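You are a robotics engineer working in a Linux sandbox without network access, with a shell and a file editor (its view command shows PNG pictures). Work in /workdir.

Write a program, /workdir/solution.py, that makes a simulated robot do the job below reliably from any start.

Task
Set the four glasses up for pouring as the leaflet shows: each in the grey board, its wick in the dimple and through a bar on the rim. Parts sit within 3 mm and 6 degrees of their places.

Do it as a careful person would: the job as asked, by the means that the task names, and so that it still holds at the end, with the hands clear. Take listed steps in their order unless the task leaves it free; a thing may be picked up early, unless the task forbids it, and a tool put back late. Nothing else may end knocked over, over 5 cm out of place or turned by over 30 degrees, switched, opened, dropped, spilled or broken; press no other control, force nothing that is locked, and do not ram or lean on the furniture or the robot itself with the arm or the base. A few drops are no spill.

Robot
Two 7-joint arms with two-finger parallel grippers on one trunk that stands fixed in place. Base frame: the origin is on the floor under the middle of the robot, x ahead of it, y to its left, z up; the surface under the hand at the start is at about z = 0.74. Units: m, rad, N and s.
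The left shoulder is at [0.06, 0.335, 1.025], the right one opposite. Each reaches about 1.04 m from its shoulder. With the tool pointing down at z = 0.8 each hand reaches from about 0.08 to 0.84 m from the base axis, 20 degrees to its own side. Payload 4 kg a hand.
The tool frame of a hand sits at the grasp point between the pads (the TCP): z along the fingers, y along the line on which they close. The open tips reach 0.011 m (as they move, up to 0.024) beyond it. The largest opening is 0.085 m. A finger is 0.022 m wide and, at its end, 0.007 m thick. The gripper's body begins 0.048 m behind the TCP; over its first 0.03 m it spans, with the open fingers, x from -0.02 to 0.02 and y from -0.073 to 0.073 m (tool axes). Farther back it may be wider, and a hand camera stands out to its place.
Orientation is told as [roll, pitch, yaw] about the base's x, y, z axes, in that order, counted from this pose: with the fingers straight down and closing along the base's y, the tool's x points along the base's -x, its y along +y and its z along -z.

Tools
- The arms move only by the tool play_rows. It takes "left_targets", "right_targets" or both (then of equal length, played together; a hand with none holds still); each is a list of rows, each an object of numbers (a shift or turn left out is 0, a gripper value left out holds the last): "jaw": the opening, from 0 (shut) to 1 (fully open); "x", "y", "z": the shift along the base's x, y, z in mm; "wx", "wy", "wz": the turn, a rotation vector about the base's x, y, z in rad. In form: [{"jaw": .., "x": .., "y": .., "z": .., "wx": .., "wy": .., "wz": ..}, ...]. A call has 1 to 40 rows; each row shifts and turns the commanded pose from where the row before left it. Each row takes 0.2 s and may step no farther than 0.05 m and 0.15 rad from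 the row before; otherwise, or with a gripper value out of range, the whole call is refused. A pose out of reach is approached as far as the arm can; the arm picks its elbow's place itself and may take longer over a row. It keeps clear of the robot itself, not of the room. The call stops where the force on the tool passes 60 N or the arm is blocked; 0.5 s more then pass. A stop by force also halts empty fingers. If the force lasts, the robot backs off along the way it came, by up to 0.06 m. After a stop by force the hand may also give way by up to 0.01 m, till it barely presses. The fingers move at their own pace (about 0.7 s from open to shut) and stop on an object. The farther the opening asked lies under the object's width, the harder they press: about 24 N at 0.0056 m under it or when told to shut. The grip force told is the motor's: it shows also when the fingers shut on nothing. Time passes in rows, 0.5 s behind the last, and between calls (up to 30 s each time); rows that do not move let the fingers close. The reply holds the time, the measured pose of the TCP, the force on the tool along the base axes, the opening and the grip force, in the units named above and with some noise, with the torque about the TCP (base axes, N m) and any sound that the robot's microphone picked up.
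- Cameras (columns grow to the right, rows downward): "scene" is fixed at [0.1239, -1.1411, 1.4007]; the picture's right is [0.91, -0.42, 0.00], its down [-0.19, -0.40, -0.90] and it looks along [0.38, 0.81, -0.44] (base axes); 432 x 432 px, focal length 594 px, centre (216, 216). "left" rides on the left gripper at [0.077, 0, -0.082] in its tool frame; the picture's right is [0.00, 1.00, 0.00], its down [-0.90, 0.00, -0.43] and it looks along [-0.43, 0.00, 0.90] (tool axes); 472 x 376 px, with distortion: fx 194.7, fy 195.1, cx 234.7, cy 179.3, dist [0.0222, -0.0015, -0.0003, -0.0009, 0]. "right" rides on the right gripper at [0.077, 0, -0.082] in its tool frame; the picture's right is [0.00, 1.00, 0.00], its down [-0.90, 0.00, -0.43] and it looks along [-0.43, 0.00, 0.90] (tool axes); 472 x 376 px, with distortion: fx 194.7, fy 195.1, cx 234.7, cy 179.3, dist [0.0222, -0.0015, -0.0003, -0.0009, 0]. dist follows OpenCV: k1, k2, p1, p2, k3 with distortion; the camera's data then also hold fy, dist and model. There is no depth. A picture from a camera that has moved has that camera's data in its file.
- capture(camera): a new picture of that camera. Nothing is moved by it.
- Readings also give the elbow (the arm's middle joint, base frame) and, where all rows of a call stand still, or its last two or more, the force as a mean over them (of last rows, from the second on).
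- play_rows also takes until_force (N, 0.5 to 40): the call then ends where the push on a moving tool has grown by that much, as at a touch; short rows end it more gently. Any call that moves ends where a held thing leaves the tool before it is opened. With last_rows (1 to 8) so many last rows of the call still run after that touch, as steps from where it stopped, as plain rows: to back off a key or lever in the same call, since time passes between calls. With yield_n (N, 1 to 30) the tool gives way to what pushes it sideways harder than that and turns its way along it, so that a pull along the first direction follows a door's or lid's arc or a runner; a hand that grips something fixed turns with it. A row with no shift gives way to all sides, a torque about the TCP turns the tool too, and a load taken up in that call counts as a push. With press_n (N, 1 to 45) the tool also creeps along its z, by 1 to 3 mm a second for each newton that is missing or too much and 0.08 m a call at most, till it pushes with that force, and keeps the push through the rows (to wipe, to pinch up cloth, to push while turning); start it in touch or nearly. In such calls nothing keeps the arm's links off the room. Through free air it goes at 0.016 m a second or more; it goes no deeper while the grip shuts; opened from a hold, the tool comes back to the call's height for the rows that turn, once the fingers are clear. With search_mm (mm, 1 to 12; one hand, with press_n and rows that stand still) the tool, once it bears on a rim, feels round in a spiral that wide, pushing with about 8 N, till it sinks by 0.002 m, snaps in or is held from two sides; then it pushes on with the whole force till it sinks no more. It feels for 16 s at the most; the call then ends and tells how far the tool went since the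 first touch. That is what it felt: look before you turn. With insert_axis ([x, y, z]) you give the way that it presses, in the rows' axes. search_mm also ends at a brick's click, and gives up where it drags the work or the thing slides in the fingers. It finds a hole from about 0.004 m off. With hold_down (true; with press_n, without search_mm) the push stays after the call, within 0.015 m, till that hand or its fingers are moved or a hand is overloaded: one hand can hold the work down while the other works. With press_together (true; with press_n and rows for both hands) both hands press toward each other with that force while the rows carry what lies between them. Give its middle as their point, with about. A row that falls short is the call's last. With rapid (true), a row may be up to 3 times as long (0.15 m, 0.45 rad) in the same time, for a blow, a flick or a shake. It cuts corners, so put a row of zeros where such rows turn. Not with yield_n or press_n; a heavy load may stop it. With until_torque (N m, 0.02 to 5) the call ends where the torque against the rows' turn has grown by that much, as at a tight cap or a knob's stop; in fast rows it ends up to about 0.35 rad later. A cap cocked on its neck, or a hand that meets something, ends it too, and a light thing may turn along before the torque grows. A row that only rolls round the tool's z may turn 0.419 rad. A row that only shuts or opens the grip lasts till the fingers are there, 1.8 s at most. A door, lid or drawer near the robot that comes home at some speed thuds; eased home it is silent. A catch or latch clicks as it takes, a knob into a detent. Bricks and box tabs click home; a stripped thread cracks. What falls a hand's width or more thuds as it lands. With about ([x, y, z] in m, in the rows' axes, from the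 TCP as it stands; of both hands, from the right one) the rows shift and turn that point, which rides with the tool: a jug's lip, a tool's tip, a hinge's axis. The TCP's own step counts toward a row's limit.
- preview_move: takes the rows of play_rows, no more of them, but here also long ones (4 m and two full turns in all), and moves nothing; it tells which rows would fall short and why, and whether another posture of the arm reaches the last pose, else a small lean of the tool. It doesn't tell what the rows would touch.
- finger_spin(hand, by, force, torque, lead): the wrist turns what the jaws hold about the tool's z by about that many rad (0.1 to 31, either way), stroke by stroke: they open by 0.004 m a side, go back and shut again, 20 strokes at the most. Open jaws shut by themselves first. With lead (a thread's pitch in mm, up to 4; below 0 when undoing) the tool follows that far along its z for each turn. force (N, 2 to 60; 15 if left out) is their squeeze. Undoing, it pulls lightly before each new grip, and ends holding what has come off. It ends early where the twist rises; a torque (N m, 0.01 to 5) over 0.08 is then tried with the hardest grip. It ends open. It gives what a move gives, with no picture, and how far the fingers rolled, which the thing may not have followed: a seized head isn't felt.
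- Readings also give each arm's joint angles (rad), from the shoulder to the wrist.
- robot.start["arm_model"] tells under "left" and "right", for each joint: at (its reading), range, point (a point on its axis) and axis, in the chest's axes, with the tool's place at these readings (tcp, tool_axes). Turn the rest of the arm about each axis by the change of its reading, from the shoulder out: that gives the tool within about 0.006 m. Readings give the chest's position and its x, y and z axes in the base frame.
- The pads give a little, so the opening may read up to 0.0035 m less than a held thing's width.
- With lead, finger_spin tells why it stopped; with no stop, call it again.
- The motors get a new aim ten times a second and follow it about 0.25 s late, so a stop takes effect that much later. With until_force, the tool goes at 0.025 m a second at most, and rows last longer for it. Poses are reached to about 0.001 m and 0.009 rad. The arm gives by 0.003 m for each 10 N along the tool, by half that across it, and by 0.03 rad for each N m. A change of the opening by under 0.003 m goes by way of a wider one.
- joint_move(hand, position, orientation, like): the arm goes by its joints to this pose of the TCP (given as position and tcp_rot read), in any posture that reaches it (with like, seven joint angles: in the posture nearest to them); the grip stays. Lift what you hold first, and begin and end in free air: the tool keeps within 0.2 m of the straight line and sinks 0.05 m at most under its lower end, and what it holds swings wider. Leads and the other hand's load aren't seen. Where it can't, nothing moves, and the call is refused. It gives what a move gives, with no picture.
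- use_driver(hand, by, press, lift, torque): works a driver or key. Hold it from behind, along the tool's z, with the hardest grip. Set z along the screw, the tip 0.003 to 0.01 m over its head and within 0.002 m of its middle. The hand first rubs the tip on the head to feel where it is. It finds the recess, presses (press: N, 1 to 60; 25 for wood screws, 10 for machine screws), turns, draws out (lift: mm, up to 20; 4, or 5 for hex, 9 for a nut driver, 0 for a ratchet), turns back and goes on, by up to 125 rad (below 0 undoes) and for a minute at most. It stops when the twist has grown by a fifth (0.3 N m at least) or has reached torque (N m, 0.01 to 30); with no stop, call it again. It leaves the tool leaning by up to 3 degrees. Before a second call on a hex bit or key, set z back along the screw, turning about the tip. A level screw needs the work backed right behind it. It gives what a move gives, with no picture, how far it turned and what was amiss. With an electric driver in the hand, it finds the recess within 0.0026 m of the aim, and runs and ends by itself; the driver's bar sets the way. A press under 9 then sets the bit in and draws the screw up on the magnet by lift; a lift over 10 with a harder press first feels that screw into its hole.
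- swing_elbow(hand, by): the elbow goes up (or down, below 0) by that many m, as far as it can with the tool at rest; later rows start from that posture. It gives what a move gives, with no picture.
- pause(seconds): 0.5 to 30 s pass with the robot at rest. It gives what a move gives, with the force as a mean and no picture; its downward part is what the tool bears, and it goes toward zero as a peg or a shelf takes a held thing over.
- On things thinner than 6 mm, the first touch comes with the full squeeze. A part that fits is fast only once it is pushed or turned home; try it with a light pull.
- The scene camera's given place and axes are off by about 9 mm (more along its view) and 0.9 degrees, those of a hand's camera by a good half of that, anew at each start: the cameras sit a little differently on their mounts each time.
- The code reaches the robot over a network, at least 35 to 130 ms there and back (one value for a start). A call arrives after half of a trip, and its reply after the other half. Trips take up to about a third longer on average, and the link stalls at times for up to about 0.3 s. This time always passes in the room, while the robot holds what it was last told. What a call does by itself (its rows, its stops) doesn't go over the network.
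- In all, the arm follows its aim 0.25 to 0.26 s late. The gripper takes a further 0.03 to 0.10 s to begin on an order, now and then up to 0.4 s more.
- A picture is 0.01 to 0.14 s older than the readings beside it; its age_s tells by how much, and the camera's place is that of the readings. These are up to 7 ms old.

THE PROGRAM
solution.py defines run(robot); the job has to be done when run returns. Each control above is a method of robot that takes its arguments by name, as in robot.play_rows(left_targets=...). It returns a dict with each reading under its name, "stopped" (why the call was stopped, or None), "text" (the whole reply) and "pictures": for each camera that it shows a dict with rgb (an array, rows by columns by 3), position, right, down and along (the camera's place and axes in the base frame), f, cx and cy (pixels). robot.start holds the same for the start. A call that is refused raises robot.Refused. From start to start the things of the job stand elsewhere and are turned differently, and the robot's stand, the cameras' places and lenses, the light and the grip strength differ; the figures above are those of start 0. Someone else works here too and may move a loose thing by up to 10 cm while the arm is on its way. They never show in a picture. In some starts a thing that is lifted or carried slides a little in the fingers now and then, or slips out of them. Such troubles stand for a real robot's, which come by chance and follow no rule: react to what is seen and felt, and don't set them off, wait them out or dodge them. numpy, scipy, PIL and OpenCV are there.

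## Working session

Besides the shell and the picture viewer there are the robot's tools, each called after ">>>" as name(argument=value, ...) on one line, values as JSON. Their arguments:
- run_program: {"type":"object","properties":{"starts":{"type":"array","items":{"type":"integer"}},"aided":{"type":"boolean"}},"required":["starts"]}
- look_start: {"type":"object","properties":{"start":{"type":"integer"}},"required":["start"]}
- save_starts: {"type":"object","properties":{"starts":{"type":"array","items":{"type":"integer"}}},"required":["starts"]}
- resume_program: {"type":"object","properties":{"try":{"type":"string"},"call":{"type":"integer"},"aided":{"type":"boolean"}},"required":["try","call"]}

Start 0 reads:
time: 0.0
left_position: [0.4287, 0.1664, 1.0561]
left_tcp_rot: [0.0, 0.0, 0.0]
left_contact_force: [-0.7, 0.2, -0.5]
left_wrist_torque: [0.03, 0.03, 0.03]
left_finger_gap: 0.0852
left_gripper_force: 0.0
left_joint angles: [-0.03, 0.284, -0.59, 1.545, 0.161, 1.363, 2.566]
left_elbow: [0.1747, 0.3418, 1.4296]
right_position: [0.5043, -0.2025, 0.9889]
right_tcp_rot: [0.0, 0.0, 0.0]
right_contact_force: [0.3, -0.2, 1.3]
right_wrist_torque: [-0.02, -0.03, -0.01]
right_finger_gap: 0.085
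right_gripper_force: 0.1
right_joint angles: [-0.255, 0.557, -0.864, 1.501, 0.431, 1.285, 2.484]
right_elbow: [0.2724, -0.3918, 1.3843]
chest position: [-0.0001, 0.0, 1.0248]
chest axes: [[1.0, 0.0, 0.0], [0.0, 1.0, 0.0], [0.0, 0.0, 1.0]]
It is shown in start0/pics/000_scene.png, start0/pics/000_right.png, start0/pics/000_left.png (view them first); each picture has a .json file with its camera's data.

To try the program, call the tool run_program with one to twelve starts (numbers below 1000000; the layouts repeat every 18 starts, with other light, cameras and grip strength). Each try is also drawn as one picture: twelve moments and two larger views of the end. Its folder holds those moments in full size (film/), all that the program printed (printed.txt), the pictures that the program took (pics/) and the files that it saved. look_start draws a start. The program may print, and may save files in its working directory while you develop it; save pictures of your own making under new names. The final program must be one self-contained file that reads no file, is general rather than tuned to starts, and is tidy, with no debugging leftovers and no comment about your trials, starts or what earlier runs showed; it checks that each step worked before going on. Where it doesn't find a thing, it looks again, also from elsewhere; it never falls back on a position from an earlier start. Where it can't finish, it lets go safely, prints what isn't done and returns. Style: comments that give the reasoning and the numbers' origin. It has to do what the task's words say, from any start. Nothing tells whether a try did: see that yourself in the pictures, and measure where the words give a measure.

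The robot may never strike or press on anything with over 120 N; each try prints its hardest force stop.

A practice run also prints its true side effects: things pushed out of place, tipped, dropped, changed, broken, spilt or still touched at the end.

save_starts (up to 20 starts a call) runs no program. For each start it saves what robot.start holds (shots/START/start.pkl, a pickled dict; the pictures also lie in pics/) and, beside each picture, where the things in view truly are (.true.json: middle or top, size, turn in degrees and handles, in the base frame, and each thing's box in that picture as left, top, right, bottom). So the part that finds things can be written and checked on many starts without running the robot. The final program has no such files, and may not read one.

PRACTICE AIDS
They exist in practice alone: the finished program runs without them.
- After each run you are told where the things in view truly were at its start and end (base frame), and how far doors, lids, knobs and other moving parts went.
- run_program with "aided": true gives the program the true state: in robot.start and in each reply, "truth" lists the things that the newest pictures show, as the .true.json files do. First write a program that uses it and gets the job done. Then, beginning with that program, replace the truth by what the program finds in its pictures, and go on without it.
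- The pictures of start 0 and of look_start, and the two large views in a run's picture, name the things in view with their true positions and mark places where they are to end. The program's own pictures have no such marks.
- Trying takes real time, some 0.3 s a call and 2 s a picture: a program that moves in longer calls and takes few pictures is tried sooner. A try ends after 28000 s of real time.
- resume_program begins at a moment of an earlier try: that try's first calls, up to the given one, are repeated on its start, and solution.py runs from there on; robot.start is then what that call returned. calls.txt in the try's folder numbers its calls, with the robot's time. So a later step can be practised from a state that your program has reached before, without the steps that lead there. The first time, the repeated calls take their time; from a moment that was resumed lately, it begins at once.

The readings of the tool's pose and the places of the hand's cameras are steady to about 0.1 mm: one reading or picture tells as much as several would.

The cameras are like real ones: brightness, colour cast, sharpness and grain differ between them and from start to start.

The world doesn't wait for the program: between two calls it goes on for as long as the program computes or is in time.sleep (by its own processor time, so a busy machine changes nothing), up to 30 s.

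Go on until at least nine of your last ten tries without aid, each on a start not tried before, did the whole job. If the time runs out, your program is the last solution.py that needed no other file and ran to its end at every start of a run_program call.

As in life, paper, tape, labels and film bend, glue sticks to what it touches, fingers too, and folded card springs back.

```bash
cd /workdir; ls -laR . | head -50; for f in start0/pics/*.json; do echo $f; cat $f; echo; done; nproc; free -g; python3 -c "import cv2, scipy, numpy; print(cv2.__version__, scipy.__version__, numpy.__version__)"
```

```text
.:
total 16
drwxr-xr-x  4 agent agent 4096 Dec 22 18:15 .
drwxr-xr-x 22 root  root  4096 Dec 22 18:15 ..
drwxr-xr-x  2 agent agent 4096 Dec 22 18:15 pics
drwxr-xr-x  3 agent agent 4096 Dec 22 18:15 start0

./pics:
total 8
drwxr-xr-x 2 agent agent 4096 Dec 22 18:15 .
drwxr-xr-x 4 agent agent 4096 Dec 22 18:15 ..

./start0:
total 12
drwxr-xr-x 3 agent agent 4096 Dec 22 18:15 .
drwxr-xr-x 4 agent agent 4096 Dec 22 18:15 ..
drwxr-xr-x 2 agent agent 4096 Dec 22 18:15 pics

./start0/pics:
total 788
drwxr-xr-x 2 agent agent   4096 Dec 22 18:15 .
drwxr-xr-x 3 agent agent   4096 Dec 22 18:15 ..
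-rw-r--r-- 1 agent agent    271 Jan  1  1970 000_left.json
-rw-r--r-- 1 agent agent 248796 Jan  1  1970 000_left.png
-rw-r--r-- 1 agent agent    274 Jan  1  1970 000_right.json
-rw-r--r-- 1 agent agent 254200 Jan  1  1970 000_right.png
-rw-r--r-- 1 agent agent    197 Jan  1  1970 000_scene.json
-rw-r--r-- 1 agent agent 275271 Jan  1  1970 000_scene.png
start0/pics/000_left.json
{"position": [0.3516, 0.167, 1.1382], "right": [0.0002, 1.0, -0.0005], "down": [0.9032, 0.0, 0.4292], "along": [0.4292, -0.0005, -0.9032], "f": 194.7, "cx": 234.7, "cy": 179.3, "fy": 195.1, "dist": [0.0222, -0.0015, -0.0003, -0.0009, 0], "model": "radial", "age_s": 0.04}
start0/pics/000_right.json
{"position": [0.4272, -0.2027, 1.0705], "right": [0.0, 1.0, -0.0009], "down": [0.9031, 0.0004, 0.4294], "along": [0.4294, -0.0008, -0.9031], "f": 194.7, "cx": 234.7, "cy": 179.3, "fy": 195.1, "dist": [0.0222, -0.0015, -0.0003, -0.0009, 0], "model": "radial", "age_s": 0.022}
start0/pics/000_scene.json
{"position": [0.1239, -1.1411, 1.4007], "right": [0.9057, -0.424, 0.0], "down": [-0.1882, -0.402, -0.8961], "along": [0.3799, 0.8115, -0.4439], "f": 593.5, "cx": 216.0, "cy": 216.0, "age_s": 0.047}
2
               total        used        free      shared  buff/cache   available
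Mem:               3           0           3           0           0           3
Swap:              0           0           0
4.12.0 1.16.1 2.3.5
```

View /workdir/start0/pics/000_scene.png

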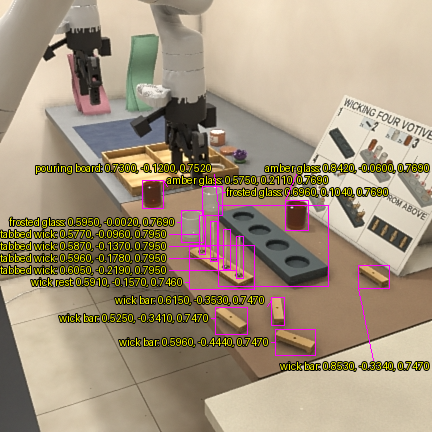

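View /workdir/start0/pics/000_right.png

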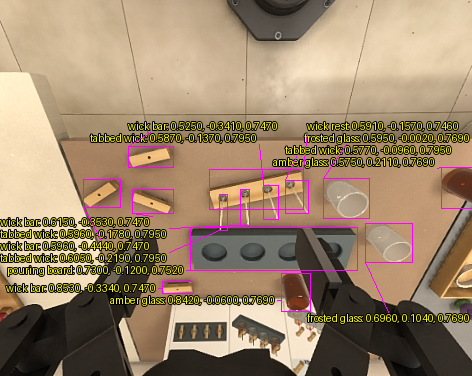

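View /workdir/start0/pics/000_left.png

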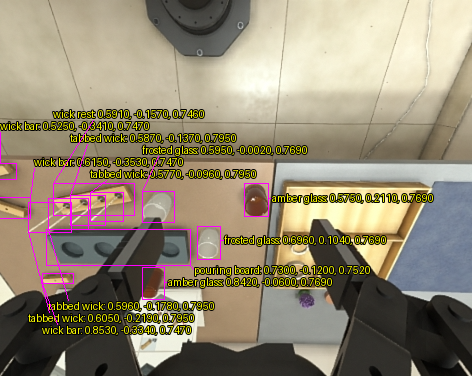

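>>> save_starts(starts=[0,1,2,3,4,5,6,7,8,9,10,11,12,13,14,15,16,17])

```text
shots/0: start.pkl, pics/000_scene.true.json, pics/000_right.true.json, pics/000_left.true.json
shots/1: start.pkl, pics/000_scene.true.json, pics/000_right.true.json, pics/000_left.true.json
shots/2: start.pkl, pics/000_scene.true.json, pics/000_right.true.json, pics/000_left.true.json
shots/3: start.pkl, pics/000_scene.true.json, pics/000_right.true.json, pics/000_left.true.json
shots/4: start.pkl, pics/000_scene.true.json, pics/000_right.true.json, pics/000_left.true.json
shots/5: start.pkl, pics/000_scene.true.json, pics/000_right.true.json, pics/000_left.true.json
shots/6: start.pkl, pics/000_scene.true.json, pics/000_right.true.json, pics/000_left.true.json
shots/7: start.pkl, pics/000_scene.true.json, pics/000_right.true.json, pics/000_left.true.json
shots/8: start.pkl, pics/000_scene.true.json, pics/000_right.true.json, pics/000_left.true.json
shots/9: start.pkl, pics/000_scene.true.json, pics/000_right.true.json, pics/000_left.true.json
shots/10: start.pkl, pics/000_scene.true.json, pics/000_right.true.json, pics/000_left.true.json
shots/11: start.pkl, pics/000_scene.true.json, pics/000_right.true.json, pics/000_left.true.json
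shots/12: start.pkl, pics/000_scene.true.json, pics/000_right.true.json, pics/000_left.true.json
shots/13: start.pkl, pics/000_scene.true.json, pics/000_right.true.json, pics/000_left.true.json
shots/14: start.pkl, pics/000_scene.true.json, pics/000_right.true.json, pics/000_left.true.json
shots/15: start.pkl, pics/000_scene.true.json, pics/000_right.true.json, pics/000_left.true.json
shots/16: start.pkl, pics/000_scene.true.json, pics/000_right.true.json, pics/000_left.true.json
shots/17: start.pkl, pics/000_scene.true.json, pics/000_right.true.json, pics/000_left.true.json
```

```bash
cd /workdir; ls shots/0 shots/0/pics; cat shots/0/pics/000_scene.true.json; echo; python3 -c "
import pickle
d=pickle.load(open('shots/0/start.pkl','rb'))
for k,v in d.items():
    if k=='pictures':
        for c,p in v.items():
            print(c,{a:(b if a!='rgb' else b.shape) for a,b in p.items()})
    else: print(k,repr(v))
"
```

```text
shots/0:
pics
start.pkl

shots/0/pics:
000_left.json
000_left.png
000_left.true.json
000_right.json
000_right.png
000_right.true.json
000_scene.json
000_scene.png
000_scene.true.json
{"time_s": 0.0, "things": [{"name": "amber glass", "centre": [0.575, 0.211, 0.769], "size": [0.05, 0.049, 0.058], "yaw": -14.0, "tilt": 0, "foot_top_z": [0.74, 0.798], "box": [142, 180, 163, 208]}, {"name": "tabbed wick", "centre": [0.577, -0.096, 0.795], "size": [0.015, 0.015, 0.095], "yaw": -77.0, "tilt": 0, "foot_top_z": [0.748, 0.843], "box": [199, 215, 205, 254]}, {"name": "wick bar", "centre": [0.615, -0.353, 0.747], "size": [0.068, 0.018, 0.015], "yaw": -116.0, "tilt": 0, "foot_top_z": [0.74, 0.755], "box": [271, 297, 284, 325]}, {"name": "frosted glass", "centre": [0.595, -0.002, 0.769], "size": [0.05, 0.049, 0.058], "yaw": 153.0, "tilt": 0, "foot_top_z": [0.74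, 0.798], "box": [181, 210, 203, 242]}, {"name": "tabbed wick", "centre": [0.587, -0.137, 0.795], "size": [0.015, 0.015, 0.095], "yaw": -77.0, "tilt": 0, "foot_top_z": [0.748, 0.843], "box": [210, 221, 217, 261]}, {"name": "wick bar", "centre": [0.525, -0.341, 0.747], "size": [0.068, 0.018, 0.015], "yaw": 103.0, "tilt": 0, "foot_top_z": [0.74, 0.755], "box": [215, 307, 247, 334]}, {"name": "frosted glass", "centre": [0.696, 0.104, 0.769], "size": [0.05, 0.049, 0.058], "yaw": -132.0, "tilt": 0, "foot_top_z": [0.74, 0.798], "box": [202, 186, 222, 215]}, {"name": "tabbed wick", "centre": [0.596, -0.178, 0.795], "size": [0.015, 0.015, 0.095], "yaw": -77.0, "tilt": 0, "foot_top_z": [0.748, 0.843], "box": [223, 229, 230, 269]}, {"name": "wick bar", "centre": [0.596, -0.444, 0.747], "size": [0.068, 0.018, 0.015], "yaw": 122.0, "tilt": 0, "foot_top_z": [0.74, 0.755], "box": [275, 329, 315, 355]}, {"name": "amber glass", "centre": [0.842, -0.06, 0.769], "size": [0.05, 0.049, 0.058], "yaw": 80.0, "tilt": 0, "foot_top_z": [0.74, 0.798], "box": [285, 200, 308, 230]}, {"name": "tabbed wick", "centre": [0.605, -0.219, 0.795], "size": [0.015, 0.015, 0.095], "yaw": -77.0, "tilt": 0, "foot_top_z": [0.748, 0.843], "box": [236, 236, 243, 278]}, {"name": "wick bar", "centre": [0.853, -0.334, 0.747], "size": [0.068, 0.018, 0.015], "yaw": 94.0, "tilt": 0, "foot_top_z": [0.74, 0.755], "box": [358, 265, 389, 288]}, {"name": "wick rest", "centre": [0.591, -0.157, 0.746], "size": [0.17, 0.04, 0.013], "yaw": -77.0, "tilt": 0, "foot_top_z": [0.74, 0.753], "box": [189, 245, 254, 289]}, {"name": "pouring board", "centre": [0.73, -0.12, 0.752], "size": [0.33, 0.092, 0.025], "yaw": -90.0, "tilt": 0, "foot_top_z": [0.74, 0.765], "box": [218, 205, 328, 286]}]}
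stopped None
text 'time: 0.0\nleft_position: [0.4287, 0.1664, 1.0561]\nleft_tcp_rot: [0.0, 0.0, 0.0]\nleft_contact_force: [-0.7, 0.2, -0.5]\nleft_wrist_torque: [0.03, 0.03, 0.03]\nleft_finger_gap: 0.0852\nleft_gripper_force: 0.0\nleft_joint angles: [-0.03, 0.284, -0.59, 1.545, 0.161, 1.363, 2.566]\nleft_elbow: [0.1747, 0.3418, 1.4296]\nright_position: [0.5043, -0.2025, 0.9889]\nright_tcp_rot: [0.0, 0.0, 0.0]\nright_contact_force: [0.3, -0.2, 1.3]\nright_wrist_torque: [-0.02, -0.03, -0.01]\nright_finger_gap: 0.085\nright_gripper_force: 0.1\nright_joint angles: [-0.255, 0.557, -0.864, 1.501, 0.431, 1.285, 2.484]\nright_elbow: [0.2724, -0.3918, 1.3843]\nchest position: [-0.0001, 0.0, 1.0248]\nchest axes: [[1.0, 0.0, 0.0], [0.0, 1.0, 0.0], [0.0, 0.0, 1.0]]'
time 0.0
left_position [0.4287, 0.1664, 1.0561]
left_tcp_rot [0.0, 0.0, 0.0]
left_contact_force [-0.7, 0.2, -0.5]
left_wrist_torque [0.03, 0.03, 0.03]
left_finger_gap 0.0852
left_gripper_force 0.0
left_joint angles [-0.03, 0.284, -0.59, 1.545, 0.161, 1.363, 2.566]
left_elbow [0.1747, 0.3418, 1.4296]
right_position [0.5043, -0.2025, 0.9889]
right_tcp_rot [0.0, 0.0, 0.0]
right_contact_force [0.3, -0.2, 1.3]
right_wrist_torque [-0.02, -0.03, -0.01]
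right_finger_gap 0.085
right_gripper_force 0.1
right_joint angles [-0.255, 0.557, -0.864, 1.501, 0.431, 1.285, 2.484]
right_elbow [0.2724, -0.3918, 1.3843]
chest position [-0.0001, 0.0, 1.0248]
chest axes [[1.0, 0.0, 0.0], [0.0, 1.0, 0.0], [0.0, 0.0, 1.0]]
scene {'position': array([ 0.1239, -1.1411,  1.4007]), 'right': array([ 0.9057, -0.424 ,  0.    ]), 'down': array([-0.1882, -0.402 , -0.8961]), 'along': array([ 0.3799,  0.8115, -0.4439]), 'f': 593.5, 'cx': 216.0, 'cy': 216.0, 'age_s': 0.047, 'rgb': (432, 432, 3)}
right {'position': array([ 0.4272, -0.2027,  1.0705]), 'right': array([ 0.e+00,  1.e+00, -9.e-04]), 'down': array([9.031e-01, 4.000e-04, 4.294e-01]), 'along': array([ 4.294e-01, -8.000e-04, -9.031e-01]), 'f': 194.7, 'cx': 234.7, 'cy': 179.3, 'fy': 195.1, 'dist': array([ 0.0222, -0.0015, -0.0003, -0.0009,  0.    ]), 'model': 'radial', 'age_s': 0.022, 'rgb': (376, 472, 3)}
left {'position': array([0.3516, 0.167 , 1.1382]), 'right': array([ 2.e-04,  1.e+00, -5.e-04]), 'down': array([0.9032, 0.    , 0.4292]), 'along': array([ 4.292e-01, -5.000e-04, -9.032e-01]), 'f': 194.7, 'cx': 234.7, 'cy': 179.3, 'fy': 195.1, 'dist': array([ 0.0222, -0.0015, -0.0003, -0.0009,  0.    ]), 'model': 'radial', 'age_s': 0.04, 'rgb': (376, 472, 3)}
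arm_model {'left': {'at': [-0.0288, 0.28379, -0.59044, 1.54427, 0.15987, 1.3624, 2.56528], 'range': [[-3.05433, 3.05433], [-2.19911, 2.19911], [-3.05433, 3.05433], [0.03491, 2.53073], [-3.05433, 3.05433], [-2.04204, 2.04204], [-3.05433, 3.05433]], 'point': [[0.06, 0.33, -0.1284], [0.0598, 0.3354, 0.0], [0.1185, 0.3434, 0.202], [0.1742, 0.3398, 0.4049], [0.3419, 0.2232, 0.3628], [0.4287, 0.1666, 0.3408], [0.4286, 0.1665, 0.1734]], 'axis': [[0.0, 0.0, -1.0], [-0.0289, 0.9996, 0.0], [0.2799, 0.0081, 0.96], [0.5103, 0.8458, -0.1559], [0.8203, -0.5331, -0.207], [0.5449, 0.8385, -0.0001], [-0.0001, 0.0, -1.0]], 'slides': [False, False, False, False, False, False, False], 'tcp': [0.4286, 0.1665, 0.0313], 'tool_axes': [[-1.0, 0.0, 0.0001], [0.0, 1.0, 0.0], [-0.0001, 0.0, -1.0]]}, 'right': {'at': [-0.25429, 0.55589, -0.86481, 1.50116, 0.43197, 1.28421, 2.48291], 'range': [[-3.05433, 3.05433], [-2.19911, 2.19911], [-3.05433, 3.05433], [0.03491, 2.53073], [-3.05433, 3.05433], [-2.04204, 2.04204], [-3.05433, 3.05433]], 'point': [[0.06, -0.33, -0.1284], [0.0586, -0.3352, 0.0], [0.1645, -0.3693, 0.1787], [0.269, -0.3922, 0.36], [0.4242, -0.2648, 0.3036], [0.5044, -0.2024, 0.2737], [0.5043, -0.2023, 0.1063]], 'axis': [[0.0, 0.0, 1.0], [0.2516, 0.9678, 0.0], [-0.5107, 0.1328, -0.8494], [-0.4623, 0.7906, 0.4015], [-0.7586, -0.5871, 0.2825], [-0.6121, 0.7908, -0.0001], [-0.0002, -0.0001, 1.0]], 'slides': [False, False, False, False, False, False, False], 'tcp': [0.5044, -0.2023, -0.0358], 'tool_axes': [[-1.0, -0.0001, -0.0002], [-0.0001, 1.0, 0.0001], [0.0002, 0.0001, -1.0]]}}
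```

```bash
cd /workdir; mkdir -p v; python3 -c "
import cv2,numpy as np
ims=[cv2.imread(f'shots/{i}/pics/000_scene.png') for i in range(18)]
for k in range(2):
    s=ims[k*9:k*9+9]
    cv2.imwrite(f'v/scenes{k}.png',np.vstack([np.hstack(s[r*3:r*3+3]) for r in range(3)]))
cv2.imwrite('v/s0.png',cv2.resize(ims[0],None,fx=3,fy=3,interpolation=cv2.INTER_CUBIC))
"
```

```text
(no output)
```

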